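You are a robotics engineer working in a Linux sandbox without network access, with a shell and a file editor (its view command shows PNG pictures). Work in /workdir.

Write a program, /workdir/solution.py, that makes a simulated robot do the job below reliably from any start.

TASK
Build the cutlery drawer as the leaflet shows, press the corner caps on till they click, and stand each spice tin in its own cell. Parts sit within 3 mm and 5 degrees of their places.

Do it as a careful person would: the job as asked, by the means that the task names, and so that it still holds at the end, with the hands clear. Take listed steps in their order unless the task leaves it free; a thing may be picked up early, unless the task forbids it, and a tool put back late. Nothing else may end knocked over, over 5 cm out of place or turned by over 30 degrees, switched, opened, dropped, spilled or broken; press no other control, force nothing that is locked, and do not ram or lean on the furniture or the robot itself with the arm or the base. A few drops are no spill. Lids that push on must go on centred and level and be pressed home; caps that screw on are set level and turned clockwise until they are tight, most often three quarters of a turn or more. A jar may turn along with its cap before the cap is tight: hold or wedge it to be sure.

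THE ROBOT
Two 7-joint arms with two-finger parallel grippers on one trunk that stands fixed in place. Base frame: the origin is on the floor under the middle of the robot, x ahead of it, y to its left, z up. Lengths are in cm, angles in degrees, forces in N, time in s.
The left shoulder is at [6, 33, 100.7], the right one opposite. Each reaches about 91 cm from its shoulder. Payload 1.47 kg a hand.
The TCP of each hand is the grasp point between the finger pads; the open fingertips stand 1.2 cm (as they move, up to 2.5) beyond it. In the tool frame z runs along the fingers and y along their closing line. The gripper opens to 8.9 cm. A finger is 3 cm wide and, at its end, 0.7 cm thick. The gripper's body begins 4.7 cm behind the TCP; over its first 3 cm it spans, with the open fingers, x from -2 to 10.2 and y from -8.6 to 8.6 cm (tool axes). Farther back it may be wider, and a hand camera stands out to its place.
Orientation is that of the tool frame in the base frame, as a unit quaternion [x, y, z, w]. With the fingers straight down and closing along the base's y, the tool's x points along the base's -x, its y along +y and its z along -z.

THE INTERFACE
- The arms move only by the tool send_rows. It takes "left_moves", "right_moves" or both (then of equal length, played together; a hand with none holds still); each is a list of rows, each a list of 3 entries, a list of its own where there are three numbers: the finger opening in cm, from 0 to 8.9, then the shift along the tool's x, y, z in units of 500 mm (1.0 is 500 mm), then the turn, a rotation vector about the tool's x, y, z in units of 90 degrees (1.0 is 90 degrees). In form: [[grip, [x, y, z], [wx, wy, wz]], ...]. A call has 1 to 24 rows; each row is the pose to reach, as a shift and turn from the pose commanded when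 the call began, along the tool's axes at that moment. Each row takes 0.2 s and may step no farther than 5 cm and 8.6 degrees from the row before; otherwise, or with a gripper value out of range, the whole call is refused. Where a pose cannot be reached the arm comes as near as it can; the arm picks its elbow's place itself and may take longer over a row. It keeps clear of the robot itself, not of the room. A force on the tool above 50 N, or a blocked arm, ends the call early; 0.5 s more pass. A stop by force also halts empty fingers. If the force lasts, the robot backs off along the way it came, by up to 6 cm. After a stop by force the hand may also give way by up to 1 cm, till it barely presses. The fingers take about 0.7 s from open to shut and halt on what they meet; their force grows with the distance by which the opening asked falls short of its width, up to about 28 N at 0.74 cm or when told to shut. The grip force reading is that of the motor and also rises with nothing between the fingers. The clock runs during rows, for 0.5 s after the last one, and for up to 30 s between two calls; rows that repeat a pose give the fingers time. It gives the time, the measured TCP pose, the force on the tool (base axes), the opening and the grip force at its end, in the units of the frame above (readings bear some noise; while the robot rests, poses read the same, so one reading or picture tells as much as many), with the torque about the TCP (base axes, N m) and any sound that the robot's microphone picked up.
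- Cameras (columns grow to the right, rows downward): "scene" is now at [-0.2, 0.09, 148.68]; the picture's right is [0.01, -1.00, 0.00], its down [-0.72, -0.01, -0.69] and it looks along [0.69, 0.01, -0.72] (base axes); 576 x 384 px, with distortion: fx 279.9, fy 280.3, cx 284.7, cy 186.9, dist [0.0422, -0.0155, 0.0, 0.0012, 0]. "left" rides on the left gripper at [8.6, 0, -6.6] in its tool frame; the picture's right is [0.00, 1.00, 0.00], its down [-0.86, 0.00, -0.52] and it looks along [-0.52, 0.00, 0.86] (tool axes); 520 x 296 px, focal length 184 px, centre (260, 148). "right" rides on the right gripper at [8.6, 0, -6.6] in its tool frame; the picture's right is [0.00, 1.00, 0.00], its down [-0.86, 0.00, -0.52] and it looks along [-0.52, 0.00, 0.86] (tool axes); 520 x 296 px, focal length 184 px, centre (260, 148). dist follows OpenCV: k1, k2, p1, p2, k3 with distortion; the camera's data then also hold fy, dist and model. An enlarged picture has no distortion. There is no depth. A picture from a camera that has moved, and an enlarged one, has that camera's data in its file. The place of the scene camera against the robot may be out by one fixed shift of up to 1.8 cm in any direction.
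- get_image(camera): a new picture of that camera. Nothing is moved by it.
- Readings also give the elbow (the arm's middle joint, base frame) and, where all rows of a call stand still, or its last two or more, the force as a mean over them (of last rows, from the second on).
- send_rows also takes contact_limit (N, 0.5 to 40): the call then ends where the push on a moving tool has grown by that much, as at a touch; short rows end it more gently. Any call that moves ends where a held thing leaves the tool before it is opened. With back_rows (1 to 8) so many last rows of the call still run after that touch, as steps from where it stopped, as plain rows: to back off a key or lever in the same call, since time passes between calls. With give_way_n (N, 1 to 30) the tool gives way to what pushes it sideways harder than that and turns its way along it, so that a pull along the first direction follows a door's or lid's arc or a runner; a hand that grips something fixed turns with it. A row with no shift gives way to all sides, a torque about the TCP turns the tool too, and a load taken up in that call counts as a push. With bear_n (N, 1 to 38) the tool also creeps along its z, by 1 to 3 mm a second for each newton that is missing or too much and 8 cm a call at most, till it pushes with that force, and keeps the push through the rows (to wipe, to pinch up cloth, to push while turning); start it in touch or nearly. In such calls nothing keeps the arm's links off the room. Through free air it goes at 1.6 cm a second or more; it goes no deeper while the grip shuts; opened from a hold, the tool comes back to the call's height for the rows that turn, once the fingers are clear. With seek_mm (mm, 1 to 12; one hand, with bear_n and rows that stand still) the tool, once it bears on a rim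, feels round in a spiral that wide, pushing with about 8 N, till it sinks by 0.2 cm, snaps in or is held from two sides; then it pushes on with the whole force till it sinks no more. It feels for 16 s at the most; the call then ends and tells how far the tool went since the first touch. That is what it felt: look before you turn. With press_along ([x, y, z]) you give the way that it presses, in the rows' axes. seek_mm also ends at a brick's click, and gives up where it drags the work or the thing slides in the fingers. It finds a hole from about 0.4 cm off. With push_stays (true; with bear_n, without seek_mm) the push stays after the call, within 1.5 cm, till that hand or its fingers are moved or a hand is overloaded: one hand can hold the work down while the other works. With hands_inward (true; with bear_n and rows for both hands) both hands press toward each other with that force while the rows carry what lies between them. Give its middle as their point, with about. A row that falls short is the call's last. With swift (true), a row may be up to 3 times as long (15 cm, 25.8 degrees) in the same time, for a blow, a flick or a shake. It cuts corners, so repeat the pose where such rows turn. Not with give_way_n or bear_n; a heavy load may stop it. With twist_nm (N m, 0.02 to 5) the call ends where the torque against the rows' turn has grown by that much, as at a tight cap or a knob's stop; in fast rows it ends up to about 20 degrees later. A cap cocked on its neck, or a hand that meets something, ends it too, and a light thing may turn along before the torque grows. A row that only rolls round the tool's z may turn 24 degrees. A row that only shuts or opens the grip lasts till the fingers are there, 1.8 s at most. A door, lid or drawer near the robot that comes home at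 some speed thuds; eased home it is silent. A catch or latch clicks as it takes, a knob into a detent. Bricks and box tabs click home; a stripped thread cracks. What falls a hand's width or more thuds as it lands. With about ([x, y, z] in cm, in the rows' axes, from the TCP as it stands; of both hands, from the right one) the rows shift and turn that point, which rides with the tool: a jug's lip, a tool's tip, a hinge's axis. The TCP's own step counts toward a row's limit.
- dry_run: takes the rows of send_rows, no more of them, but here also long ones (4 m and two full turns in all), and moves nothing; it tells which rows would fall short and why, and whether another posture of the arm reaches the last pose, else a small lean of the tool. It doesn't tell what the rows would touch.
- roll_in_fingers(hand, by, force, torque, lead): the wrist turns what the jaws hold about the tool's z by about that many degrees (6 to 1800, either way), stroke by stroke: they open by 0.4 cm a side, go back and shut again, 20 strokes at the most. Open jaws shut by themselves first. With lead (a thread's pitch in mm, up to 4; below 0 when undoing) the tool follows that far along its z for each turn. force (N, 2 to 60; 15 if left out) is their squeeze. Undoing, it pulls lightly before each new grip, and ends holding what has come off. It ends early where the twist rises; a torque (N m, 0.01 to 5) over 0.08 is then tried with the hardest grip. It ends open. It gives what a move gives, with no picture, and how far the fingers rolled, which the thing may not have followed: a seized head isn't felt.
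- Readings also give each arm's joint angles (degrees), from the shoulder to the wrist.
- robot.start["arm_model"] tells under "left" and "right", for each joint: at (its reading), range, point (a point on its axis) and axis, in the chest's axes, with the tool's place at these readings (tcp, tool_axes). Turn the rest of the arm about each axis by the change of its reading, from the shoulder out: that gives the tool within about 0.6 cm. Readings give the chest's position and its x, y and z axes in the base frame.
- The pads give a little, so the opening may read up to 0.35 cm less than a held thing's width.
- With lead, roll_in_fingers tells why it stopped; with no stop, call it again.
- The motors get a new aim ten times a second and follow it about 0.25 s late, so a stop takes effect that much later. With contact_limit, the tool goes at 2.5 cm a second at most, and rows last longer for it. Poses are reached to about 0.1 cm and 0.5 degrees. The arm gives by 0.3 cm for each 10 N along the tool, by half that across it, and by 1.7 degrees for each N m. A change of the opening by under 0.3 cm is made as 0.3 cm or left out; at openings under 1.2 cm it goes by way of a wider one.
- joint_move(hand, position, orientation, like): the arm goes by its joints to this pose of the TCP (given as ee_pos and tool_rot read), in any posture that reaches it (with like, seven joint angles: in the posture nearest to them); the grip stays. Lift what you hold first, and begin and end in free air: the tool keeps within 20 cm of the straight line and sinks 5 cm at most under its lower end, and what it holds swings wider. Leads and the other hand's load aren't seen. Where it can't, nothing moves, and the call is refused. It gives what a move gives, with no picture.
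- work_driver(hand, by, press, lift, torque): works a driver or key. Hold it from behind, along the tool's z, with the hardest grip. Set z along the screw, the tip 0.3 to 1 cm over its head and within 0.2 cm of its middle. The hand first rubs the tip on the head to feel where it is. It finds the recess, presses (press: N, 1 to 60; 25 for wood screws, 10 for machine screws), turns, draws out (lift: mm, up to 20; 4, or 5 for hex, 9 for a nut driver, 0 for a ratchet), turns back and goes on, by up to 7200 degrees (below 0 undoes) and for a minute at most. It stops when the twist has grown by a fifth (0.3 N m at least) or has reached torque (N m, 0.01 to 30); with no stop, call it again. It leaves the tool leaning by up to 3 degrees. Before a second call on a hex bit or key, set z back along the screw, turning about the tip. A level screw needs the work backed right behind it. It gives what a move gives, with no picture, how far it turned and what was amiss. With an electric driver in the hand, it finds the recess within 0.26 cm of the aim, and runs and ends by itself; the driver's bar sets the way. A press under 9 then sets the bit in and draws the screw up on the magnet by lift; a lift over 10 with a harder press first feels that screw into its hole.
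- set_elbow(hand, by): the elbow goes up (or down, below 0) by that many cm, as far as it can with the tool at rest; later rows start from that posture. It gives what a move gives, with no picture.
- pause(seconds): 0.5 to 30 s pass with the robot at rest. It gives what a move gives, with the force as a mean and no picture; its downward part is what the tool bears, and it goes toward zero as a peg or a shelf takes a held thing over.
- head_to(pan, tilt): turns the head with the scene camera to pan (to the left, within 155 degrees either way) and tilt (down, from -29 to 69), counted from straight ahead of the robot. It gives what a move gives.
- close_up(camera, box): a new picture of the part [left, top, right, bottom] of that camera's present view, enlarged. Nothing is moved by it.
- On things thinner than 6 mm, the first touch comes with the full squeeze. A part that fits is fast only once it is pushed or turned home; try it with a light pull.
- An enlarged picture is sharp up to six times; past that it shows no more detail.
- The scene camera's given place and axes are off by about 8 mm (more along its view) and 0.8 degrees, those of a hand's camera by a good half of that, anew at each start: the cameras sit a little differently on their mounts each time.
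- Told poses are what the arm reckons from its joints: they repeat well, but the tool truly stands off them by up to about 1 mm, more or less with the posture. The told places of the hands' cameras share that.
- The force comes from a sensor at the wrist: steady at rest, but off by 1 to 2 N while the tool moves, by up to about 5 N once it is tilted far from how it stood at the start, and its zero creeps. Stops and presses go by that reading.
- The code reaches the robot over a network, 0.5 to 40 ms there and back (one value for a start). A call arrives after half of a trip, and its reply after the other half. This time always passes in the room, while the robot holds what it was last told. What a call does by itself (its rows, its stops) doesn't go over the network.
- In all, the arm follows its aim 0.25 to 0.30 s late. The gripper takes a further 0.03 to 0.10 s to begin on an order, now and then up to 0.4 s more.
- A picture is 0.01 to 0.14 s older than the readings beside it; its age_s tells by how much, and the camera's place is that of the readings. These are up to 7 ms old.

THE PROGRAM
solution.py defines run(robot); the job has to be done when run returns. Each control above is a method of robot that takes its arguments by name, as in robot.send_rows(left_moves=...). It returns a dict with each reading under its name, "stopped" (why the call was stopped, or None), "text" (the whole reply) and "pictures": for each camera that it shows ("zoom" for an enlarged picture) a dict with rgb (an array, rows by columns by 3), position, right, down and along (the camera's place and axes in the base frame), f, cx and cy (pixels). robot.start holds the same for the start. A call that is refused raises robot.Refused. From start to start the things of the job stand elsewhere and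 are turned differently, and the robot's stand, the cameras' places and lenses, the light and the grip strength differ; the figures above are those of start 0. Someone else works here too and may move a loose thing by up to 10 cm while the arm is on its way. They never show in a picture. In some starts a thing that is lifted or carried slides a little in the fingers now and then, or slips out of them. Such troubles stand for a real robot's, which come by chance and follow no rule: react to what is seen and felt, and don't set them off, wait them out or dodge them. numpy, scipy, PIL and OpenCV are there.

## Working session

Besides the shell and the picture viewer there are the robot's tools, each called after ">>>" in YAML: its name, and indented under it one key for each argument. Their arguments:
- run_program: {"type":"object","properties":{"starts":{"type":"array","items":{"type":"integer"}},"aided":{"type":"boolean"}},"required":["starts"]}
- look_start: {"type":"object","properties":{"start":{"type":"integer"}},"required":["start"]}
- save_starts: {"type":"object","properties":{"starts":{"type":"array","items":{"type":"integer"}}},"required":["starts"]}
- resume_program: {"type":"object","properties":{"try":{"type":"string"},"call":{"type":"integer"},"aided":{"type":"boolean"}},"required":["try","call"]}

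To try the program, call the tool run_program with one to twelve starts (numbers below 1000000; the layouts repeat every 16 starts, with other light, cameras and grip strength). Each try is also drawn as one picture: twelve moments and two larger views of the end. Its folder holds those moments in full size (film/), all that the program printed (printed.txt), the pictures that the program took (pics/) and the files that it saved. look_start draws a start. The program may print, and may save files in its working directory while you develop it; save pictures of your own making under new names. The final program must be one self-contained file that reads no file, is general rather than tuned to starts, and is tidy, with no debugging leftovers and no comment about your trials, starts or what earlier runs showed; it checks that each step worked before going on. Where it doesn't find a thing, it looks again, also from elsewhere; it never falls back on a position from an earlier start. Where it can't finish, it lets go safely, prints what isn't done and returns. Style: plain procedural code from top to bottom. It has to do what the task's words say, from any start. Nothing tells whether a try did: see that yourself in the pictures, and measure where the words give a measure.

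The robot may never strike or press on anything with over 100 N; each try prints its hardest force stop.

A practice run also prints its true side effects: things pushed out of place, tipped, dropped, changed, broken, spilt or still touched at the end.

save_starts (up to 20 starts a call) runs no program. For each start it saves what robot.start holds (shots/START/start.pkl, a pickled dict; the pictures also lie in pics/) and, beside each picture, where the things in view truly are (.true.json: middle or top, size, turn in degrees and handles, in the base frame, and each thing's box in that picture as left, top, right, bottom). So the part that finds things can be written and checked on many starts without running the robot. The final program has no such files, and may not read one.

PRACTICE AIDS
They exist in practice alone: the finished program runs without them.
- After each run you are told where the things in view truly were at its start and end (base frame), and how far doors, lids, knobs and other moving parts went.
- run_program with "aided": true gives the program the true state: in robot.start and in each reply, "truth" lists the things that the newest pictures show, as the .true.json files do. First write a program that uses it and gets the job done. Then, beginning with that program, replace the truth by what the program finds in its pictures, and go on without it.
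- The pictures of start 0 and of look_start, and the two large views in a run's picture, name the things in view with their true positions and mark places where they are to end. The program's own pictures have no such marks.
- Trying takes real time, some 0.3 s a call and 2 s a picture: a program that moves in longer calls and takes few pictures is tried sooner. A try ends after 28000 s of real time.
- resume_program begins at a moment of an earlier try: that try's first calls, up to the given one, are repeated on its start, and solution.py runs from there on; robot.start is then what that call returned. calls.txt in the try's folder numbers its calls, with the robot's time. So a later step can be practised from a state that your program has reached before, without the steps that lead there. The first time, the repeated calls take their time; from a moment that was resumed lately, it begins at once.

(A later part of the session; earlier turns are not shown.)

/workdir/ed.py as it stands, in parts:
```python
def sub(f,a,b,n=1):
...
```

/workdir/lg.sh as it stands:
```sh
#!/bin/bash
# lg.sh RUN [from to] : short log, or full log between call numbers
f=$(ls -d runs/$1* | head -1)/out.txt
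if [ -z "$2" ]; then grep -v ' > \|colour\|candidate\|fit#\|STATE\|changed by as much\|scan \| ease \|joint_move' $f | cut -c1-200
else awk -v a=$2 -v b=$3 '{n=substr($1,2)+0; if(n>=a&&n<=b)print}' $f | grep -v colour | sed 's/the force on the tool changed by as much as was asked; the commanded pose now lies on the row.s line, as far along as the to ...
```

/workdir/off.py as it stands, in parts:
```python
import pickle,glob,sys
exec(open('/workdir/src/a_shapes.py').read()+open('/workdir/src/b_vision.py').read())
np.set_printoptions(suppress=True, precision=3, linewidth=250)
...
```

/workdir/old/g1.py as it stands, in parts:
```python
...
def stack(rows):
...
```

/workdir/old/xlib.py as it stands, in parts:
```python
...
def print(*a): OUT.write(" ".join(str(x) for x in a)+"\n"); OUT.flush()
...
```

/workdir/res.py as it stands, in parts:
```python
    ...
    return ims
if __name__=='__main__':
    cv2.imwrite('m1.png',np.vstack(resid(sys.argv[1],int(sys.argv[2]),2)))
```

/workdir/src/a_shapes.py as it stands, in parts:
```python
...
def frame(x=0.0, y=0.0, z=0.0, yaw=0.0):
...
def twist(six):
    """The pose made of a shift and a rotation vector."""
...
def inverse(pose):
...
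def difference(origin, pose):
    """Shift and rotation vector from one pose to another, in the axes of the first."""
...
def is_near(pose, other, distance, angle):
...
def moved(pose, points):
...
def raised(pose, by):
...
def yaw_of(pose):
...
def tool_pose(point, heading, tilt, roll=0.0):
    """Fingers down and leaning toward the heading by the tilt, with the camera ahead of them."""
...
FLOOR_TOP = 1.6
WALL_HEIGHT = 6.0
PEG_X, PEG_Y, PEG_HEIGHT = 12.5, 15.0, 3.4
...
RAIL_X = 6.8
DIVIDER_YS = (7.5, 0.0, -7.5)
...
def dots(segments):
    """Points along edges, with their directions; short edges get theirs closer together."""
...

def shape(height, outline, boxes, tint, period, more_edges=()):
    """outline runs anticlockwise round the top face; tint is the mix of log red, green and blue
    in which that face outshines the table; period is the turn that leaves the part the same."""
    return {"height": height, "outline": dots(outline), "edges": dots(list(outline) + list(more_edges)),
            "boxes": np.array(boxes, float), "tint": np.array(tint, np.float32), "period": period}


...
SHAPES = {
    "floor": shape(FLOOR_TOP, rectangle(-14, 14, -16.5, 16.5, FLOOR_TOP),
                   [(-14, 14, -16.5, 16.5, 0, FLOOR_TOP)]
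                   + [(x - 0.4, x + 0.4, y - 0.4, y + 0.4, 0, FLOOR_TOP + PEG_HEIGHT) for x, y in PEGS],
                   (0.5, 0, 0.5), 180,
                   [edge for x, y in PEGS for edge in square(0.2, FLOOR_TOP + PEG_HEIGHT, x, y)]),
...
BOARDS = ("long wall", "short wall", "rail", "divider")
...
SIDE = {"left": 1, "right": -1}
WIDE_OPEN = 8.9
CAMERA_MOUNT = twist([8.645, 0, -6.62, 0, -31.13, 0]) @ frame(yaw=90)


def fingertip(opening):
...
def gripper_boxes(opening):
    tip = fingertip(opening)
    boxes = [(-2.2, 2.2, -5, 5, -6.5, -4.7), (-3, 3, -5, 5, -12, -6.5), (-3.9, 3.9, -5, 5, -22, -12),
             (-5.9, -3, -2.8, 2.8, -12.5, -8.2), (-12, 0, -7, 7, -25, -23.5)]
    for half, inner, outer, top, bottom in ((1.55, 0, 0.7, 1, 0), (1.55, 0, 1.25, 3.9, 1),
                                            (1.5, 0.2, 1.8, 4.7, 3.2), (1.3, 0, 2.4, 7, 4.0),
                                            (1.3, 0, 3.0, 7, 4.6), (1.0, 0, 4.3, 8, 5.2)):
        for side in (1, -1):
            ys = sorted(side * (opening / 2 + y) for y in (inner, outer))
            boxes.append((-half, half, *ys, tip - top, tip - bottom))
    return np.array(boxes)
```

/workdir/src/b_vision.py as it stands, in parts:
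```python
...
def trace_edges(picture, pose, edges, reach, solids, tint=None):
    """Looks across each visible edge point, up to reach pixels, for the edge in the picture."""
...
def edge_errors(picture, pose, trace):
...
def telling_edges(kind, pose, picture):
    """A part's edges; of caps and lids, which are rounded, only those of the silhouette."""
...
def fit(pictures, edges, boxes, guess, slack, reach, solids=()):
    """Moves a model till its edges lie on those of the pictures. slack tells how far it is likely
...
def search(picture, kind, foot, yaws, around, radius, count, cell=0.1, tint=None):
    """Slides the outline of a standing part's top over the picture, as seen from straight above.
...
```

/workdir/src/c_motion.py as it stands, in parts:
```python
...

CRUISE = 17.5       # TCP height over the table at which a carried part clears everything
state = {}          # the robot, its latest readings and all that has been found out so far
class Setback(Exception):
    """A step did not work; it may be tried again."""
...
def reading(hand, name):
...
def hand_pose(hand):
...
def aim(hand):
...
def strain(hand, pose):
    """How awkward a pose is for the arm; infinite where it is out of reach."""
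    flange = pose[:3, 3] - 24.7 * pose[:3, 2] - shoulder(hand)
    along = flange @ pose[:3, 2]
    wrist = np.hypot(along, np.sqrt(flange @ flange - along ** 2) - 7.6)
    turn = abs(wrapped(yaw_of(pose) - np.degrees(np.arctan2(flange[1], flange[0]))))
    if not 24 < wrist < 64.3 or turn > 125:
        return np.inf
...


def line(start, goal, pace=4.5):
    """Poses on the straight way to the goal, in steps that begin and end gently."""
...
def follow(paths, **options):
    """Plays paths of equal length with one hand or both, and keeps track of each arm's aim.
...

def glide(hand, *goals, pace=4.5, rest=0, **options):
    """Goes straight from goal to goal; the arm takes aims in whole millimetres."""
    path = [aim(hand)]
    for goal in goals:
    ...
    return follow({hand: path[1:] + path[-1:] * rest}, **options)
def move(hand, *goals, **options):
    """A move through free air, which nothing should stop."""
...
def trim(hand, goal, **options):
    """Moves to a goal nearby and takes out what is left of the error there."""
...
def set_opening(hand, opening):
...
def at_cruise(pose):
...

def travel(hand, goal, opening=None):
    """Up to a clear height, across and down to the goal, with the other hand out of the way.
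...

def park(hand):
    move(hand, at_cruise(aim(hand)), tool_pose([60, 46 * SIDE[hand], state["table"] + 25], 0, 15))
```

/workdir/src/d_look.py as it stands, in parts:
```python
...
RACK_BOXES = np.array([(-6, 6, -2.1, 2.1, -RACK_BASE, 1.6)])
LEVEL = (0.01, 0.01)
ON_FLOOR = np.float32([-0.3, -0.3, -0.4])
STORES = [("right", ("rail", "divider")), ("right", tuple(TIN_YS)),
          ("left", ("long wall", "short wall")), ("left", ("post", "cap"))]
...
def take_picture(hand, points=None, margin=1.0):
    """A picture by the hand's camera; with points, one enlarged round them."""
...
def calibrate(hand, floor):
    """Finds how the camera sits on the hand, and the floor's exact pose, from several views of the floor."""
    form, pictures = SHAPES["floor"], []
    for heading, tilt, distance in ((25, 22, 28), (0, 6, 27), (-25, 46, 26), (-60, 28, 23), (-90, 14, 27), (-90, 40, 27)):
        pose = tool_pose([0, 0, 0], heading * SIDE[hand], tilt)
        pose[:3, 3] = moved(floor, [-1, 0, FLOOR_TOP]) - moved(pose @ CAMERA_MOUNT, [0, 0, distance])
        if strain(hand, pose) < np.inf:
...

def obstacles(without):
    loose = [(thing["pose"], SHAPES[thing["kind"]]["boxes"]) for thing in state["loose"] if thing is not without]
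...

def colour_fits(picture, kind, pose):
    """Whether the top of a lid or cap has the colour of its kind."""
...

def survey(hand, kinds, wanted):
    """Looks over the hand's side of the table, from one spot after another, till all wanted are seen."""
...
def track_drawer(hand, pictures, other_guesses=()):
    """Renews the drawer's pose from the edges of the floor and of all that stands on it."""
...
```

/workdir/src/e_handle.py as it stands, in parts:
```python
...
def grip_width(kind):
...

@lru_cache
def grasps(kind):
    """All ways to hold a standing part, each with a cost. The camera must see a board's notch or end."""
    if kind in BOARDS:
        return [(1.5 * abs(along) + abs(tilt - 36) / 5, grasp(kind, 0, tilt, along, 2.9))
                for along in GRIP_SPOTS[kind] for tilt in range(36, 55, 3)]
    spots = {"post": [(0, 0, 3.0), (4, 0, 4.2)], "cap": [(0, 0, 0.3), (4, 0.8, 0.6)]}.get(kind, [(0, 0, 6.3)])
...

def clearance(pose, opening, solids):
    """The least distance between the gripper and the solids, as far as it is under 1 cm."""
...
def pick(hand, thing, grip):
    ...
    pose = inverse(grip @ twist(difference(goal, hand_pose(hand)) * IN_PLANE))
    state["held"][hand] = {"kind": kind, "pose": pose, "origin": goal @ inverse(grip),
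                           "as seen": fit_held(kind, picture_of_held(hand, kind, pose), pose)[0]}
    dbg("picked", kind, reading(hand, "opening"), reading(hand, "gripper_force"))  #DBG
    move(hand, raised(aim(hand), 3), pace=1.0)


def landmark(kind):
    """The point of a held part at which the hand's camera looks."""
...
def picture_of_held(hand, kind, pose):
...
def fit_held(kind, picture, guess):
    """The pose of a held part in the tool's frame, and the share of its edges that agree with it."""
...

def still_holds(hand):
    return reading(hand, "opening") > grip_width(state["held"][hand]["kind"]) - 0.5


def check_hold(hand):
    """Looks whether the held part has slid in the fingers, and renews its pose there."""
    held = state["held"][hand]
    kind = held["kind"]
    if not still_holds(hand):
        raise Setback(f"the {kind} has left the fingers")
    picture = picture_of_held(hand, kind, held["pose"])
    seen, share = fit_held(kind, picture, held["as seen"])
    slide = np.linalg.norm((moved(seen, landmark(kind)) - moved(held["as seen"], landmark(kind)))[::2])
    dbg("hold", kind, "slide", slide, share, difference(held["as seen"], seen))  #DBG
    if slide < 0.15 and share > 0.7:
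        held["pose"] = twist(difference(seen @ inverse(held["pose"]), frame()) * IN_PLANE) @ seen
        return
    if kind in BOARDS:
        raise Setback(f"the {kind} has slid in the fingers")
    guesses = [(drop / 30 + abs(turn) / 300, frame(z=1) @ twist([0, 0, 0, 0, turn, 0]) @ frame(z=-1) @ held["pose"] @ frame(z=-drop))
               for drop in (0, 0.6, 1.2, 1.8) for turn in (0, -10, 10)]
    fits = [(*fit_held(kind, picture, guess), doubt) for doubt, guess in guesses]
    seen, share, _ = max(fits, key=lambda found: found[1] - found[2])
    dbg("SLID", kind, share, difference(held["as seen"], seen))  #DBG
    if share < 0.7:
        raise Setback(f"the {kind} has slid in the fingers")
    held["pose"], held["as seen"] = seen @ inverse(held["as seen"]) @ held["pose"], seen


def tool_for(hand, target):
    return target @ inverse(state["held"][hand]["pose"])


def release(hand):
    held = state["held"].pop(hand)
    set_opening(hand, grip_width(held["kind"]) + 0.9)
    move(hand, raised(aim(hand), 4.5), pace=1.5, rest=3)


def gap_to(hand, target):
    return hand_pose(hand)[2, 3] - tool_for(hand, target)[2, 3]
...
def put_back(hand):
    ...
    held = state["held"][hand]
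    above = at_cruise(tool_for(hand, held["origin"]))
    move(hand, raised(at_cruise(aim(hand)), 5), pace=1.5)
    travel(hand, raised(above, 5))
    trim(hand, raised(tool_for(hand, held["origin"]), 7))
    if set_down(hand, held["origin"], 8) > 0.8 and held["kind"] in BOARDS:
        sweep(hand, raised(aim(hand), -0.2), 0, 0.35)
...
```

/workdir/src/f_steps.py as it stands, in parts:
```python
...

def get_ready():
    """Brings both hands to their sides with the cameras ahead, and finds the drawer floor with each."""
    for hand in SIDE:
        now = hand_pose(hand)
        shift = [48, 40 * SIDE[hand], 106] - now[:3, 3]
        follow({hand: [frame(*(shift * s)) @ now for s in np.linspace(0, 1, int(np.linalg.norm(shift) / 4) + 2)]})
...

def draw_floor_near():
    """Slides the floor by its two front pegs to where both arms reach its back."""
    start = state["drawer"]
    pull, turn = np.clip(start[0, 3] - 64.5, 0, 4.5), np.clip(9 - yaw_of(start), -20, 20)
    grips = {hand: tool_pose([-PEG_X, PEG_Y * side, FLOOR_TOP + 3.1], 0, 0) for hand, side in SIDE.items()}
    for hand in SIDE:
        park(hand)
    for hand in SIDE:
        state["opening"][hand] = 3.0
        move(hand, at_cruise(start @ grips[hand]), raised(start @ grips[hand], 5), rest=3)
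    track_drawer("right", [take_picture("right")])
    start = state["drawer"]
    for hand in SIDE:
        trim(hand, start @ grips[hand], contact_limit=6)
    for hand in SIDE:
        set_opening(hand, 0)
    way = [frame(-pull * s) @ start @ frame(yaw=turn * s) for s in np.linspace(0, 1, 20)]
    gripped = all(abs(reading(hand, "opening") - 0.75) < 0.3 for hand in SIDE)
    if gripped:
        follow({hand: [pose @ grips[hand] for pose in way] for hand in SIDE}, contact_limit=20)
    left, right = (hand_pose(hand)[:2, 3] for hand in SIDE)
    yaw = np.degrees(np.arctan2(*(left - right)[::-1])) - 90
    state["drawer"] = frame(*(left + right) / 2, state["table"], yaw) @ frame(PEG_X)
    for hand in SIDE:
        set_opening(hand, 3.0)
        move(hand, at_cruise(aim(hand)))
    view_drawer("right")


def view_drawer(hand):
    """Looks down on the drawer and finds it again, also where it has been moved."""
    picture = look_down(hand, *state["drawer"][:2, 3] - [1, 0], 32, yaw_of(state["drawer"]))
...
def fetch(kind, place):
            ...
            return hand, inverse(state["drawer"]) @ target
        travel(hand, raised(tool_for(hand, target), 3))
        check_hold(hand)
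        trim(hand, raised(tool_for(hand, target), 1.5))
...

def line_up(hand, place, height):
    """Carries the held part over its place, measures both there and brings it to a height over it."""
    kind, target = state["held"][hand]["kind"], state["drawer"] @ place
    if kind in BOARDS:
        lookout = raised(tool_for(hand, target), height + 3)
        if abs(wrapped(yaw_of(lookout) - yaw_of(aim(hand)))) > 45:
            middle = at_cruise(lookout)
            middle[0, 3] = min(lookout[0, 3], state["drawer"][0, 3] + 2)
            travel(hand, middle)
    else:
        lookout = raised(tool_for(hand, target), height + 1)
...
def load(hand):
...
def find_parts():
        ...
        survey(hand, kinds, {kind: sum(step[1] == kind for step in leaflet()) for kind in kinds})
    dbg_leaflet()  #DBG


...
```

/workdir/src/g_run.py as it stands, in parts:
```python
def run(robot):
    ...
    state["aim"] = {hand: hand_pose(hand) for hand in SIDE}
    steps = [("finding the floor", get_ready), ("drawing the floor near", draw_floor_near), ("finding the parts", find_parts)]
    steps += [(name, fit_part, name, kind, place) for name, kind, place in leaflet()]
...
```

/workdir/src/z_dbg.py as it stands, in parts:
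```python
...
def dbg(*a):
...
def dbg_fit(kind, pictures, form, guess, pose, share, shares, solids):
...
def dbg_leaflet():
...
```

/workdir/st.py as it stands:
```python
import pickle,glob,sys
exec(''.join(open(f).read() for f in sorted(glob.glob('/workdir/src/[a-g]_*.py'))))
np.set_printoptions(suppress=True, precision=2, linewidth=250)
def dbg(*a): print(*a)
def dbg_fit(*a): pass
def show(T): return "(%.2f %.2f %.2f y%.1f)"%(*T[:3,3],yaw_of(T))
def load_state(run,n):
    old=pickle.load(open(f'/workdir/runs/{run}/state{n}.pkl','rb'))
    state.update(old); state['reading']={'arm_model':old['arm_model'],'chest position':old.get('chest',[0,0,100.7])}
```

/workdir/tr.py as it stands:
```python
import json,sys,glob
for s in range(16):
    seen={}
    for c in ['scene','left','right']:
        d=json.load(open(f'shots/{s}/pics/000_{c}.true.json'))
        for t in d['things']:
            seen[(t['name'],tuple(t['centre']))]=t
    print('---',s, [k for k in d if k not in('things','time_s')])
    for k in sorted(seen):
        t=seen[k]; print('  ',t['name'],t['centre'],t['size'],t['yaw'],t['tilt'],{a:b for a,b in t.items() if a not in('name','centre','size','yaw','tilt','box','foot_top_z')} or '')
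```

```bash
cd /workdir && cat > cal.py <<'E'
from st import *
import json
from PIL import Image
def pics(run,hand,lo,hi,opening=1.5):
    A=np.array([list(map(float,l.split()[13:25])) for l in open(f'runs/{run}/aims.txt') if l.startswith(hand)]).reshape(-1,3,4)
    C=A@CAMERA_MOUNT[:,3]
    out=[]
    for f in sorted(glob.glob(f'runs/{run}/pics/*_{hand}.json')):
        n=int(f.split('/')[-1].split('_')[0])
        if not lo<=n<=hi: continue
        j=json.load(open(f)); k=np.linalg.norm(C-j['position'],axis=1)[:14].argmin()
        tool=np.vstack([A[k],[0,0,0,1]])
        axes=np.array([j['right'],j['down'],j['along']]).T
        tool[:3,:3]=Rotation.from_matrix(axes@CAMERA_MOUNT[:3,:3].T).as_matrix()
        out.append(dict(rgb=np.asarray(Image.open(f[:-4]+'png').convert('RGB'),np.float32),f=j['f'],centre=np.array([j['cx'],j['cy']])-.5,fingers=(tool,gripper_boxes(opening)),n=n))
    return out
if __name__=='__main__':
    P=pics('022_start7','right',22,40); form=SHAPES['floor']
    def views(v): return [dict(p,camera=p['fingers'][0]@CAMERA_MOUNT@twist(v[:6])) for p in P]
    def errs(v): return [edge_errors(p,frame(*v[6:]),t) for p,t in zip(views(v),traces)]
    for skip in [None,0,1,2,3,4,5]:
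        P=[p for i,p in enumerate(pics('022_start7','right',22,40)) if i!=skip]
        v=np.r_[np.zeros(6),68.3,-2.48,74.01,1.46]
        for reach in (18,9,4,2,2):
            traces=[trace_edges(p,frame(*v[6:]),form['outline'],reach,[],form['tint']) for p in views(v)]
            v=least_squares(lambda v:np.concatenate(errs(v)),v,loss='cauchy',f_scale=reach/6).x
        print(skip,v,np.array([np.median(abs(e)) for e in errs(v)]),[len(e) for e in errs(v)])
    P=pics('022_start7','right',22,40)
    for p in views(np.r_[0.09,-.18,-.65,-.33,.24,0]):
        T,s=fit([p],form['outline'],[],frame(68.3,-2.48,74.0,1.5),(1,1,1,.01,.01,3),1.5); print(p['n'],show(T),s,p['camera'][:3,3])
E
python3 cal.py; python3 tr.py | grep 'drawer floor' | sed -n 8p; ./lg.sh 022_start7 17 29 | cut -c1-200
```

```text
None [ 0.08 -0.18 -0.64 -0.33  0.25 -1.68 68.47 -2.44 73.98  3.57] [0.15 0.09 0.35 0.18 0.12 0.17] [103, 111, 103, 85, 100, 95]
0 [ 0.18 -0.11 -0.63 -0.16  0.07 -1.58 68.47 -2.41 73.94  3.4 ] [0.18 0.43 0.11 0.07 0.13] [110, 103, 86, 100, 96]
1 [ 0.35 -0.09 -0.63 -0.13 -0.15 -1.42 68.5  -2.42 73.94  3.26] [0.15 0.36 0.11 0.1  0.15] [103, 104, 85, 101, 97]
2 [ 0.13 -0.13 -0.66 -0.27  0.15 -1.28 68.47 -2.46 73.99  3.13] [0.23 0.09 0.17 0.12 0.2 ] [103, 111, 85, 101, 95]
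3 [ 0.01 -0.19 -0.65 -0.35  0.36 -1.68 68.47 -2.45 73.99  3.61] [0.15 0.08 0.3  0.12 0.17] [103, 111, 103, 102, 96]
4 [ 0.07 -0.24 -0.63 -0.43  0.27 -1.7  68.47 -2.44 73.97  3.61] [0.14 0.1  0.28 0.2  0.21] [104, 111, 104, 85, 97]
5 [ 0.06 -0.2  -0.65 -0.38  0.29 -1.75 68.46 -2.45 73.99  3.67] [0.14 0.09 0.25 0.21 0.13] [103, 111, 103, 85, 100]
24 (68.47 -2.55 74.03 y2.0) 1.0 [ 71.56  -4.54 103.82]
27 (68.47 -2.60 73.97 y2.0) 1.0 [ 79.22  -2.55 100.63]
29 (68.40 -2.37 74.01 y2.0) 0.9905660377358491 [ 61.23  -5.48 101.43]
32 (68.48 -2.48 73.96 y1.9) 0.9885057471264368 [68.14 -1.17 99.25]
34 (68.54 -2.47 73.98 y2.0) 0.9805825242718447 [ 67.36   5.83 101.99]
37 (68.48 -2.48 73.91 y1.9) 1.0 [ 67.42  -6.53 103.  ]
   drawer floor [68.3, -2.4, 76.5] [33.0, 28.0, 5.0] -88.0 0 
[17 34s] > left 15 [60.02 46.11 98.9 ] [-0.09 15.17 -0.22] e [ 0.02 0.11 -0.1 ] [-0.09 0.17 -0.22] 1.48 [0.4, 0.4, 0.2] [-0.06, 0.08, -0.02] [-86 20 78 111 -21 51 0]
[18 37s] > right 15 [66.29 -2.02 93.84] [-24.81 21.73 -0.06] e [-0.01 -0.02 -0.06] [ 0.19 -0.27 -0.06] 1.48 [0.3, -0.4, -0.1] [0.05, 0.02, 0.01] [ 33 34 -1 79 -21 56 67]
[20 40s] > right 9 [70.91 -2.49 92.6 ] [ 0.01 6.19 -0.12] e [0.01 0.01 0. ] [ 0.01 0.19 -0.12] 1.48 [0.2, -0.3, -0.2] [0.05, 0.03, 0.01] [ 22 54 9 44 -10 77 29]
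[22 43s] > right 13 [60.09 -5.92 89.94] [24.72 46.15 0.01] e [-0.01 -0.02 0.04] [-0.28 0.15 0.01] 1.48 [0.4, 0.0, -0.2] [0.01, 0.01, 0.01] [ 50 20 -32 129 -41 -17 43]
[24 46s] > right 13 [65.66 -5.24 88.72] [59.86 27.95 0.33] e [-0.04 0.06 0.02] [-0.14 -0.05 0.33] 1.48 [0.3, -0.3, 0.0] [0.04, 0.05, 0.02] [-29 48 62 100 -38 36 -18]
[26 49s] > right 11 [67.28 -1.32 92.91] [89.77 13.98 -0.14] e [-0.02 -0.02 0.01] [-0.23 -0.02 -0.14] 1.48 [0.2, 0.1, 0.0] [-0.03, 0.03, 0.0] [ -8 58 61 62 -37 74 -48]
[28 51s] > right 9 [67.32 -8.99 91.71] [90.19 39.95 0.19] e [0.02 0.01 0.01] [ 0.19 -0.05 0.19] 1.48 [0.1, 0.2, 0.0] [-0.03, 0.02, 0.01] [-38 66 76 85 -29 55 -62]
[29 51s] calibrate right [ 0.09 -0.18 -0.65 -0.33 0.24 -1.68 68.47 -2.44 73.98 3.57] 0.15 6
[29 51s] STATE saved drawing the floor near
```

```bash
cd /workdir && cat > t4.py <<'E'
from st import *
import re
def load(run,k):
    kind,pics,form,guess,pose,solids=pickle.load(open(f'/workdir/runs/{run}/fit{k:03d}.pkl','rb'))
    pics=[dict(p,rgb=cv2.imdecode(p['rgb'],1).astype(np.float32)) for p in pics]
    return kind,pics,form,guess,pose,solids
def sag(kind,picture,pose,drops=(0,)):
    pose=picture['fingers'][0]@pose
    edges=telling_edges(kind,pose,picture)
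    edges=edges[abs(edges[:,3:]@pose[:3,:3].T@picture['fingers'][0][:3,1])>0.7]
    out=[]
    for d in drops:
        seen,share=fit([picture],edges,SHAPES[kind]['boxes'],pose@frame(z=-d),(0.01,0.01,0.5,.01,.01,.01),0.3)
        out.append((share-d/5,-difference(pose,seen)[2],share))
    return max(out)[1:]
for run in sys.argv[1:]:
    L=open(f'runs/{run}/out.txt').read().split('\n'); res=[]; last=None
    for i,l in enumerate(L):
        m=re.search(r'^\[(\d+) .*fit#(\d+) held',l)
        if not m or m[1]==last: continue
        last=m[1]
        kind,pics,form,guess,pose,_=load(run,int(m[2])); kind=kind[5:]; p=pics[-1]
        if 'picked' in L[i+1] or 'picked' in L[i-1]:
            nominal=inverse(p['fingers'][0])@guess; s0,sh0=sag(kind,p,nominal)
        else:
            s,sh=sag(kind,p,nominal,(0,.6,1.2,1.8)); res.append('%s#%s %.2f(%.1f)%+.2f(%.1f)'%(kind[:3],m[2],s0,sh0,s-s0,sh))
    print(run,' | '.join(res))
E
python3 t4.py 022_start{2,5,6,8,10}
```

```text
022_start2 pos#39 0.04(1.0)+0.02(0.9) | pos#42 -0.01(1.0)-0.00(1.0) | pos#51 -0.00(1.0)-0.01(1.0) | pos#59 0.00(1.0)-0.01(1.0) | pos#68 -0.02(1.0)+0.00(1.0) | lon#73 0.21(1.0)+1.97(0.5) | lon#79 0.23(1.0)-0.00(1.0) | lon#84 0.20(1.0)+0.44(1.0) | sho#89 0.24(1.0)+0.00(1.0) | sho#94 0.21(1.0)+1.73(1.0) | sho#99 0.17(1.0)+0.00(1.0) | cap#107 0.05(1.0)-0.01(1.0) | cap#110 0.22(0.9)-0.00(0.9) | cap#126 0.04(1.0)-0.01(1.0)
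022_start5 pos#40 0.03(1.0)+0.00(0.9) | pos#43 -0.01(1.0)+0.31(1.0) | pos#64 -0.06(1.0)-0.01(1.0) | pos#73 -0.01(1.0)+0.00(0.8) | pos#79 0.12(1.0)-0.10(1.0) | lon#88 0.26(1.0)+0.01(1.0) | lon#93 0.16(1.0)+0.00(1.0) | sho#98 0.26(1.0)+0.01(1.0) | sho#103 0.28(1.0)-0.00(1.0) | cap#112 0.11(1.0)-0.02(1.0) | cap#115 -0.04(1.0)+0.00(1.0) | cap#122 0.03(1.0)+0.11(1.0) | cap#129 0.04(0.6)-0.01(0.5) | cap#135 0.05(1.0)-0.00(1.0) | rai#140 0.00(1.0)+0.00(1.0) | rai#146 -0.03(1.0)+0.01(1.0) | div#151 -0.03(1.0)-0.00(1.0) | div#157 0.03(1.0)-0.04(1.0) | div#163 0.03(1.0)-0.04(1.0) | div#169 -0.02(1.0)-0.01(1.0) | div#175 0.07(1.0)-0.38(0.8) | div#181 -0.01(1.0)-0.18(1.0) | div#187 0.02(1.0)-0.45(0.8)
022_start6 pos#39 -0.06(1.0)+0.00(0.9) | pos#42 0.08(1.0)-0.02(0.9) | pos#52 -0.03(1.0)-0.01(1.0) | pos#59 -0.06(0.9)-0.03(1.0) | pos#66 -0.08(0.9)-0.05(1.0) | lon#71 0.14(1.0)-0.30(1.0) | lon#77 0.04(0.9)+0.06(1.0) | lon#83 0.05(0.9)-0.22(1.0) | lon#88 0.14(1.0)-0.31(1.0) | sho#93 0.18(1.0)-0.00(1.0) | sho#99 0.21(1.0)+0.01(1.0) | sho#105 0.20(1.0)-0.00(1.0) | sho#111 0.18(1.0)-0.00(1.0) | sho#118 0.25(1.0)-0.00(1.0) | cap#126 0.01(1.0)-0.01(1.0) | cap#129 0.08(1.0)-0.01(0.9) | cap#137 0.03(1.0)-0.01(1.0) | cap#143 0.01(1.0)-0.00(1.0) | cap#149 0.05(1.0)-0.01(1.0) | rai#154 0.18(0.5)-0.01(0.6) | rai#160 0.18(0.5)-0.00(0.7) | div#165 0.03(1.0)-0.00(1.0) | div#170 -0.04(1.0)-0.01(1.0) | div#175 -0.04(1.0)+0.01(1.0) | div#180 0.11(1.0)-0.00(1.0) | pap#188 0.19(1.0)-0.03(1.0) | tur#195 0.12(1.0)+0.03(1.0) | bas#201 0.17(1.0)+0.04(1.0) | pep#207 0.19(1.0)-0.00(1.0)
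022_start8 pos#37 0.03(1.0)+0.01(0.9) | pos#40 0.07(1.0)-0.02(1.0) | pos#50 -0.02(1.0)-0.02(0.9) | pos#57 0.02(0.9)-0.02(1.0) | pos#64 -0.03(1.0)-0.02(1.0) | lon#69 0.24(1.0)+0.01(1.0) | lon#74 0.19(1.0)+0.01(1.0) | sho#79 0.26(1.0)-0.01(1.0) | sho#84 0.17(1.0)-0.00(1.0) | cap#92 0.01(1.0)-0.01(1.0) | cap#95 0.12(1.0)-0.00(1.0) | cap#111 0.03(1.0)+0.01(1.0) | cap#117 0.07(1.0)-0.01(1.0) | cap#123 -0.07(0.7)-0.06(1.0) | cap#142 0.04(1.0)-0.04(1.0) | rai#159 0.21(1.0)+0.01(1.0) | div#164 -0.05(1.0)+0.00(1.0) | div#169 0.01(1.0)-0.03(1.0) | div#174 -0.04(1.0)-0.03(1.0) | pap#182 0.12(1.0)+0.01(1.0) | tur#188 0.14(1.0)+0.02(1.0) | bas#194 0.08(1.0)+0.02(1.0) | pep#200 0.17(1.0)+0.00(1.0)
022_start10 pos#39 -0.04(1.0)+0.00(0.9) | pos#42 -0.05(1.0)-0.01(1.0) | pos#51 -0.10(0.9)+0.00(1.0) | pos#58 -0.02(0.9)+0.00(1.0) | pos#65 0.14(0.9)-0.03(0.9) | lon#70 0.18(1.0)-0.00(1.0) | lon#75 0.16(1.0)-0.31(0.5) | lon#81 0.14(1.0)+0.01(1.0) | lon#87 0.16(1.0)-0.32(0.5) | sho#92 0.19(1.0)+0.00(1.0) | sho#97 0.19(1.0)+0.00(1.0) | sho#102 0.22(1.0)-0.00(1.0) | cap#111 0.06(0.9)-0.02(1.0) | cap#126 -0.00(0.9)+0.00(1.0) | cap#133 0.13(0.7)-0.00(1.0) | cap#140 0.05(1.0)+0.00(1.0) | cap#150 0.14(1.0)-0.02(1.0) | rai#155 0.23(1.0)+0.00(1.0) | div#160 0.01(1.0)+0.02(1.0) | div#165 0.01(1.0)-0.25(1.0) | div#172 0.02(1.0)+0.00(1.0)
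```

```bash
cd /workdir && python3 - <<'E'
s=open('t4.py').read()
s=s.replace("    edges=edges[abs(edges[:,3:]@pose[:3,:3].T@picture['fingers'][0][:3,1])>0.7]\n","")
s=s.replace("(0.01,0.01,0.5,.01,.01,.01),0.3)","(0.02,0.05,0.5,.02,.02,.3),0.3)")
s=s.replace("res.append('%s#%s %.2f(%.1f)%+.2f(%.1f)'%(kind[:3],m[2],s0,sh0,s-s0,sh))","res.append('%s#%s %.2f(%.2f)'%(kind[:3],m[2],s,sh) if abs(s)>.2 or sh<.8 else '.')")
open('t4.py','w').write(s)
E
python3 t4.py 022_start{0,2,5,6,8,10} 019_start{0,2}
```

```text
022_start0 . | . | . | .
022_start2 . | . | . | . | . | lon#73 0.03(0.65) | lon#79 0.22(1.00) | lon#84 0.64(1.00) | sho#89 0.24(1.00) | sho#94 0.73(0.83) | . | . | cap#110 0.21(0.91) | .
022_start5 . | pos#43 0.31(0.97) | . | . | . | lon#88 0.26(1.00) | . | sho#98 0.27(1.00) | sho#103 0.26(1.00) | . | . | . | . | . | . | . | . | . | . | . | div#175 -0.29(0.67) | . | div#187 -0.41(0.83)
022_start6 . | . | . | . | . | . | . | . | . | . | sho#99 0.21(1.00) | . | . | sho#118 0.23(1.00) | . | . | . | . | . | . | . | . | . | . | . | . | . | bas#201 0.21(1.00) | pep#207 0.20(0.98)
022_start8 . | . | . | . | . | lon#69 0.25(1.00) | lon#74 0.20(1.00) | sho#79 0.23(1.00) | . | . | . | . | . | . | . | rai#159 0.22(1.00) | . | . | . | . | . | . | .
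022_start10 . | . | . | . | . | . | lon#75 0.00(0.77) | . | lon#87 -0.01(0.73) | . | . | sho#102 0.21(1.00) | . | . | . | . | . | rai#155 0.22(1.00) | . | div#165 -0.24(1.00) | .
019_start0 . | . | . | . | . | lon#86 0.09(0.70) | . | . | . | . | . | . | . | . | . | cap#134 0.04(0.72) | . | rai#145 0.58(1.00) | rai#147 0.58(0.98) | rai#149 0.57(0.93) | rai#151 0.59(0.91)
019_start2 . | . | . | . | . | . | . | . | sho#88 1.35(0.88) | sho#90 -0.25(0.31) | sho#92 1.44(0.67) | sho#94 1.46(0.59)
```

```bash
cd /workdir && cp -r src src_bak2 && cat ed.py && python3 - <<'E'
from ed import sub
# shapes
sub('a_shapes.py','''def shape(height, outline''','''def box_points(boxes, spacing):
    """Points all over the faces of boxes."""
    points = []
    for box in np.reshape(boxes, (-1, 3, 2)):
        grid = np.stack(np.meshgrid(*[np.linspace(a, b, int((b - a) / spacing) + 2) for a, b in box]), axis=-1)
        points.append(grid[np.any((grid == box[:, 0]) | (grid == box[:, 1]), axis=-1)])
    return np.vstack(points)


def shape(height, outline''')
sub('a_shapes.py','''    return {"height": height, "outline": dots(outline), "edges": dots(list(outline) + list(more_edges)),
            "boxes": np.array(boxes, float), "tint"''','''    boxes = np.array(boxes, float)
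    bounds = np.c_[boxes[:, ::2].min(axis=0), boxes[:, 1::2].max(axis=0)]
    return {"height": height, "outline": dots(outline), "edges": dots(list(outline) + list(more_edges)),
            "centre": bounds.mean(axis=1), "size": np.ptp(bounds, axis=1), "skin": box_points(bounds, 0.9),
            "boxes": boxes, "tint"''')
sub('a_shapes.py','''             (-5.9, -3, -2.8, 2.8, -12.5, -8.2), (-12, 0, -7, 7, -25, -23.5)]''','''             (-5.9, -3, -2.8, 2.8, -12.5, -8.2), (-12, 0, -7, 7, -25, -23.5)]''')
sub('a_shapes.py','''CAMERA_MOUNT = twist([8.645, 0, -6.62, 0, -31.13, 0]) @ frame(yaw=90)
''','''CAMERA_MOUNT = twist([8.645, 0, -6.62, 0, -31.13, 0]) @ frame(yaw=90)
CAMERA_BOX = (2, 10.3, -3, 3, -9.5, -4.7)
''')
open('src/a_shapes.py','a').write('''

@lru_cache
def gripper_points(opening):
    return np.vstack([box_points(box, 0.8 if box[5] > -4 else 1.6) for box in [*gripper_boxes(opening), CAMERA_BOX]])
''')
s=open('src/e_handle.py').read()
a=s.index('@lru_cache\ndef gripper_points'); b=s.index('def clearance')
s=s[:a]+s[b:]
a=s.index('def landmark'); b=s.index('def tool_for')
s=s[:a]+'''def still_holds(hand):
    return reading(hand, "opening") > 0.4


def check_hold(hand):
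    """Looks whether the held part has slid down in the fingers, and renews its pose there."""
    held = state["held"][hand]
    kind, form = held["kind"], SHAPES[held["kind"]]
    mark = [{"divider": 12.8, "short wall": RAIL_X}.get(kind, DIVIDER_YS[0]), 0, WALL_HEIGHT]
    points, margin = (mark, 2.5) if kind in BOARDS else (form["skin"], 1.2)
    picture = take_picture(hand, moved(hand_pose(hand) @ held["pose"], points), margin)
    pose = picture["fingers"][0] @ held["pose"]
    fits = [(*fit([picture], telling_edges(kind, pose, picture), form["boxes"], pose @ frame(z=-drop),
                  (0.02, 0.05, 0.5, 0.02, 0.02, 0.3), 0.3), drop) for drop in (0, 0.6, 1.2, 1.8)]
    seen, share, _ = max(fits, key=lambda found: found[1] - found[2] / 5)
    slide = -difference(pose, seen)[2]
    dbg_fit("held " + kind, [picture], form, pose, seen, share, [], [])  #DBG
    dbg("SLID" if slide > 0.3 else "hold", kind, slide, share)  #DBG
    if not still_holds(hand) or share < 0.5 or (kind in BOARDS and slide > 0.9):
        raise Setback(f"the {kind} has slid in the fingers")
    if share > 0.75:
        held["pose"] = held["pose"] @ inverse(pose) @ seen @ frame(z=0.1 if slide > 0.3 else slide)


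def carry(hand, *goals):
    """Carries the held part to a goal. It keeps back from the table's front edge and as low as it may:
    should it slip, it has to pass under the fingers."""
    held = state["held"][hand]
    make_room(hand, goals[-1])
    way = [aim(hand)]
    for goal in goals:
        way += line(way[-1], goal, 2.8)
    relief, rows = relief_of(obstacles(), 1.6), np.arange(len(way))
    heights = np.full(len(way), -np.inf)
    heights[[0, -1]] = way[0][2, 3], way[-1][2, 3]
    for row in rows:
        inland = state["drawer"][0, 3] - 6 - (way[row] @ held["pose"])[0, 3]
        way[row] = frame(np.clip(inland, 0, min(row, rows[-1] - row))) @ way[row]
        gripper = moved(way[row], gripper_points(held["width"]))
        part = moved(way[row] @ held["pose"], SHAPES[held["kind"]]["skin"])
        lifts = (np.max(ground(relief, gripper) + 1 - gripper[:, 2]),
                 ground(relief, part).max() + np.ptp(part[:, 2]) + 0.5 - gripper[:, 2].min())
        heights[row] = max(heights[row], way[row][2, 3] + max(lifts))
    heights = np.minimum(np.maximum.accumulate(heights), np.maximum.accumulate(heights[::-1])[::-1])
    heights = np.max(heights - 2.5 * abs(rows - rows[:, None]), axis=1)
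    way = [raised(pose, height - pose[2, 3]) for pose, height in zip(way, heights)]
    move(hand, goals[-1], by_way_of=line(aim(hand), way[0], 3.5) + way[1:], pace=3.5, rest=4)
    correct_aim(hand)


'''+s[b:]
open('src/e_handle.py','w').write(s)
sub('e_handle.py','''    state["held"][hand] = {"kind": kind, "pose": pose, "origin": goal @ inverse(grip),
                           "as seen": fit_held(kind, picture_of_held(hand, kind, pose), pose)[0]}
''','''    state["held"][hand] = {"kind": kind, "pose": pose, "width": width, "origin": goal @ inverse(grip)}
''')
sub('e_handle.py','''    move(hand, raised(aim(hand), 3), pace=1.0)
''','''    move(hand, raised(aim(hand), 2), pace=1.0)
''')
sub('e_handle.py','''    set_opening(hand, grip_width(held["kind"]) + 0.9)''','''    set_opening(hand, min(held["width"] + 0.9, WIDE_OPEN))''')
sub('e_handle.py','''    above = at_cruise(tool_for(hand, held["origin"]))
    move(hand, raised(at_cruise(aim(hand)), 5), pace=1.5)
    travel(hand, raised(above, 5))
    trim(hand, raised(tool_for(hand, held["origin"]), 7))
''','''    move(hand, raised(at_cruise(aim(hand)), 3 * (held["kind"] in BOARDS)), pace=1.5)
    carry(hand, at_cruise(tool_for(hand, held["origin"])))
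    trim(hand, raised(tool_for(hand, held["origin"]), 5))
''')
sub('c_motion.py','''def glide(hand, *goals, pace=4.5, rest=0, **options):
    """Goes straight from goal to goal; the arm takes aims in whole millimetres."""
    path = [aim(hand)]''','''def glide(hand, *goals, by_way_of=(), pace=4.5, rest=0, **options):
    """Goes straight from goal to goal; the arm takes aims in whole millimetres."""
    path = [aim(hand), *by_way_of]''')
s=open('src/c_motion.py').read()
a=s.index('def travel'); b=s.index('def park')
s=s[:a]+'''def make_room(hand, goal):
    if hand_pose(OTHER[hand])[1, 3] * -SIDE[hand] < 28 + max(0, goal[1, 3] * -SIDE[hand]):
        park(OTHER[hand])


def correct_aim(hand):
    """Stops shift the arm's own aim a little, so in free air the one kept here is drawn toward the measured pose."""
    if not is_near(aim(hand), hand_pose(hand), 1, 4):
        raise Setback(f"the {hand} arm does not reach its goal")
    state["aim"][hand] = aim(hand) @ twist(np.clip(0.3 * difference(aim(hand), hand_pose(hand)), -0.3, 0.3))


def travel(hand, goal, opening):
    """Takes an empty hand up to a clear height, across and down to the goal."""
    make_room(hand, goal)
    if opening != state["opening"][hand] and hand_pose(hand)[2, 3] < state["table"] + CRUISE - 4:
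        move(hand, at_cruise(aim(hand)))
    state["opening"][hand] = opening
    low = [at_cruise(pose) for pose in (aim(hand), goal) if pose[2, 3] < state["table"] + CRUISE - 0.5]
    move(hand, *low, goal, rest=4)
    correct_aim(hand)


'''+s[b:]
open('src/c_motion.py','w').write(s)
sub('c_motion.py','''CRUISE = 17.5       # TCP height over the table at which a carried part clears everything''','''CRUISE = 17.5       # TCP height over the table at which a hand clears everything''')
sub('c_motion.py','''    if not 24 < wrist < 64.3 or turn > 125:''','''    if not 24 < wrist < 64.3 or turn > 125 or pose[1, 3] * SIDE[hand] < -20:''')
sub('a_shapes.py','''WIDE_OPEN = 8.9
''','''OTHER = {"left": "right", "right": "left"}
WIDE_OPEN = 8.9
''')
sub('d_look.py','''def obstacles(without):''','''def obstacles(without=None):''')
sub('d_look.py','''def colour_fits(''','''def cells_of(points):
    return np.clip((points[..., :2] + [0, 80]) / CELL, 0, 160 / CELL - 1).astype(np.int32)


def relief_of(solids, spread):
    """A map of the height of the table and the solids on it, these made wider or slimmer by spread."""
    relief = np.full((int(160 / CELL),) * 2, state["table"], np.float32)
    blocks = [moved(pose, box_points(box, np.inf)) for pose, boxes in solids for box in boxes]
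    for corners in sorted(blocks, key=lambda corners: corners[:, 2].max()):
        cv2.fillConvexPoly(relief, cv2.convexHull(cells_of(corners)), corners[:, 2].max())
    brush = cv2.getStructuringElement(cv2.MORPH_ELLIPSE, (2 * round(abs(spread) / CELL) + 1,) * 2)
    return (cv2.dilate if spread > 0 else cv2.erode)(relief, brush)


def ground(relief, points):
    cells = cells_of(points)
    return relief[cells[..., 1], cells[..., 0]]


def colour_fits(''')
sub('d_look.py','''LEVEL = (0.01, 0.01)
''','''LEVEL = (0.01, 0.01)
CELL = 0.125
''')
sub('d_look.py','''    for heading, tilt, distance in ((25, 22, 28), (0, 6, 27), (-25, 46, 26), (-60, 28, 23), (-90, 14, 27), (-90, 40, 27)):
        pose = tool_pose([0, 0, 0], heading * SIDE[hand], tilt)
        pose[:3, 3] = moved(floor, [-1, 0, FLOOR_TOP])''','''    for aside, heading, tilt, distance in ((17, 0, 31, 26), (5, 25, 22, 28), (0, 0, 6, 27), (0, -25, 46, 26),
                                           (-15, 0, 31, 26), (0, -60, 28, 23), (0, -90, 14, 27), (0, -90, 40, 27)):
        pose = tool_pose([0, 0, 0], heading * SIDE[hand], tilt)
        pose[:3, 3] = moved(floor, [-1, aside * SIDE[hand], FLOOR_TOP])''')
# steps
s=open('src/f_steps.py').read()
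a=s.index('def line_up'); b=s.index('    check_hold(hand)\n    ahead')
s=s[:a]+'''def line_up(hand, place, height):
    """Carries the held part over its place, measures both there and brings it to a height over it."""
    kind, target = state["held"][hand]["kind"], state["drawer"] @ place
    lookout = raised(tool_for(hand, target), height + (3 if kind in BOARDS else 1))
    if kind in ("post", "cap"):
        axes = frame(yaw=yaw_of(lookout))[:3, :3]
        lookout[:3, 3] += axes @ (np.sign((state["drawer"] - target)[:3, 3] @ axes) * [2.5, 5, 0])
    turning_point = frame(np.clip(0, *state["drawer"][0, 3] - lookout[0, 3] + [-5, 2])) @ lookout
    carry(hand, *[turning_point] * (kind in BOARDS), lookout)
'''+s[b:]
a=s.index('def draw_floor_near'); b=s.index('def view_drawer')
s=s[:a]+'''def draw_floor_near():
    """Slides the floor by its two front pegs to where both arms reach its back, midway between the racks."""
    grips = {hand: tool_pose([-PEG_X, PEG_Y * side, FLOOR_TOP + 3.1], 0, 0) for hand, side in SIDE.items()}
    for hand in SIDE:
        park(hand)
    for hand in SIDE:
        state["opening"][hand] = 3.0
        move(hand, at_cruise(state["drawer"] @ grips[hand]), raised(state["drawer"] @ grips[hand], 5), rest=3)
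    track_drawer("right", [take_picture("right")])
    start = state["drawer"]
    middle = np.mean([min((pose[1, 3] for pose in slots(hand)), key=abs) for hand in SIDE])
    shift = np.array([min(0, DRAWER_X - start[0, 3]), middle - start[1, 3]])
    for hand in SIDE:
        trim(hand, start @ grips[hand], contact_limit=6)
    for hand in SIDE:
        set_opening(hand, 0)
    way = [frame(*shift * s) @ start @ frame(yaw=(DRAWER_YAW - yaw_of(start)) * s) for s in np.linspace(0, 1, 20)]
    if all(abs(reading(hand, "opening") - 0.75) < 0.3 for hand in SIDE):
        follow({hand: [pose @ grips[hand] for pose in way] for hand in SIDE}, contact_limit=20)
    left, right = (hand_pose(hand)[:2, 3] for hand in SIDE)
    yaw = np.degrees(np.arctan2(*(left - right)[::-1])) - 90
    state["drawer"] = frame(*(left + right) / 2, state["table"], yaw) @ frame(PEG_X)
    for hand in SIDE:
        set_opening(hand, 3.0)
        move(hand, at_cruise(aim(hand)))
    view_drawer("right")
    if not is_near(way[-1], state["drawer"], 1.2, 3):
        raise Setback("the floor did not follow the hands")


'''+s[b:]
s=s.replace('''def get_ready():''','''DRAWER_X, DRAWER_YAW = 64.8, 9


def get_ready():''')
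s=s.replace('''    for hand in SIDE:
        calibrate(hand, state["drawer"])
''','''    calibrate("left", state["drawer"])
    seen_from_left = state["drawer"]
    calibrate("right", seen_from_left)
    if not is_near(seen_from_left, state["drawer"], 0.5, 0.8):
        raise Setback("the two cameras disagree about the drawer floor")
''')
s=s.replace('''        travel(hand, raised(tool_for(hand, target), 3))
        check_hold(hand)''','''        carry(hand, raised(tool_for(hand, target), 3))
        check_hold(hand)''')
s=s.replace('''    dbg_leaflet()  #DBG
''','''    if not all(slots(hand) for hand in SIDE):
        raise Setback("a rack of boards was not found")
''')
open('src/f_steps.py','w').write(s)
sub('d_look.py','''def survey(''','''def slots(hand):
    """Where boards stand or stood in the rack on a hand's side."""
    return [pose for pose in state["racks"] if pose[1, 3] * SIDE[hand] > 0]


def survey(''')
sub('g_run.py','''("drawing the floor near", draw_floor_near), ("finding the parts", find_parts)]''','''("finding the parts", find_parts), ("drawing the floor near", draw_floor_near)]''')
E
grep -n 'out of reach' -r runs/022_start7/out.txt | head -2 | cut -c1-400; ls runs/022_start6/pics | tail -32 | tr '\n' ' '; grep -n 'scan' runs/022_start6/out.txt | tail -5 | cut -c1-100
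```

```text
def sub(f,a,b,n=1):
    f='/workdir/src/'+f; s=open(f).read(); assert a in s,(f,a); assert n==0 or s.count(a)==1,('multiple',f,a); open(f,'w').write(s.replace(a,b))
316:[234 308s]    ! send_rows ['right hand out of reach, approached as far as the arm can: row 13 (row 13: joint 7 at its end (1 is at the shoulder); short by 4.0 cm and 6.0 degrees)']
319:[236 310s]    ! send_rows ['right hand out of reach, approached as far as the arm can: row 2 (row 2: joint 7 at its end (1 is at the shoulder); short by 3.5 cm and 0.0 degrees)']
936_zoom.json 936_zoom.png 937_right.json 937_right.png 938_zoom.json 938_zoom.png 962_right.json 962_right.png 963_zoom.json 963_zoom.png 964_zoom.json 964_zoom.png 967_right.json 967_right.png 968_zoom.json 968_zoom.png 969_zoom.json 969_zoom.png 970_zoom.json 970_zoom.png 972_zoom.json 972_zoom.png 977_zoom.json 977_zoom.png 980_zoom.json 980_zoom.png 981_right.json 981_right.png 982_zoom.json 982_zoom.png 998_zoom.json 998_zoom.png 1217:[866 1090s] scan 69.48 -30.23 [('divider', '(69.57 -30.17 74.41 y-0.4)')]
1288:[911 1137s] scan 72.19 -43.91 [('paprika', '(72.24 -43.93 74.00 y2.0)'), ('pepper', '(63.01 -43
1340:[942 1178s] scan 55.51 -43.32 [('turmeric', '(55.53 -43.37 74.00 y-3.1)'), ('pepper', '(62.83 -
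1389:[972 1218s] scan 88.00 -31.38 [('basil', '(88.03 -31.31 74.00 y-1.0)')]
1439:[1003 1259s] scan 62.83 -43.47 [('pepper', '(62.90 -43.45 74.00 y2.9)')]
```

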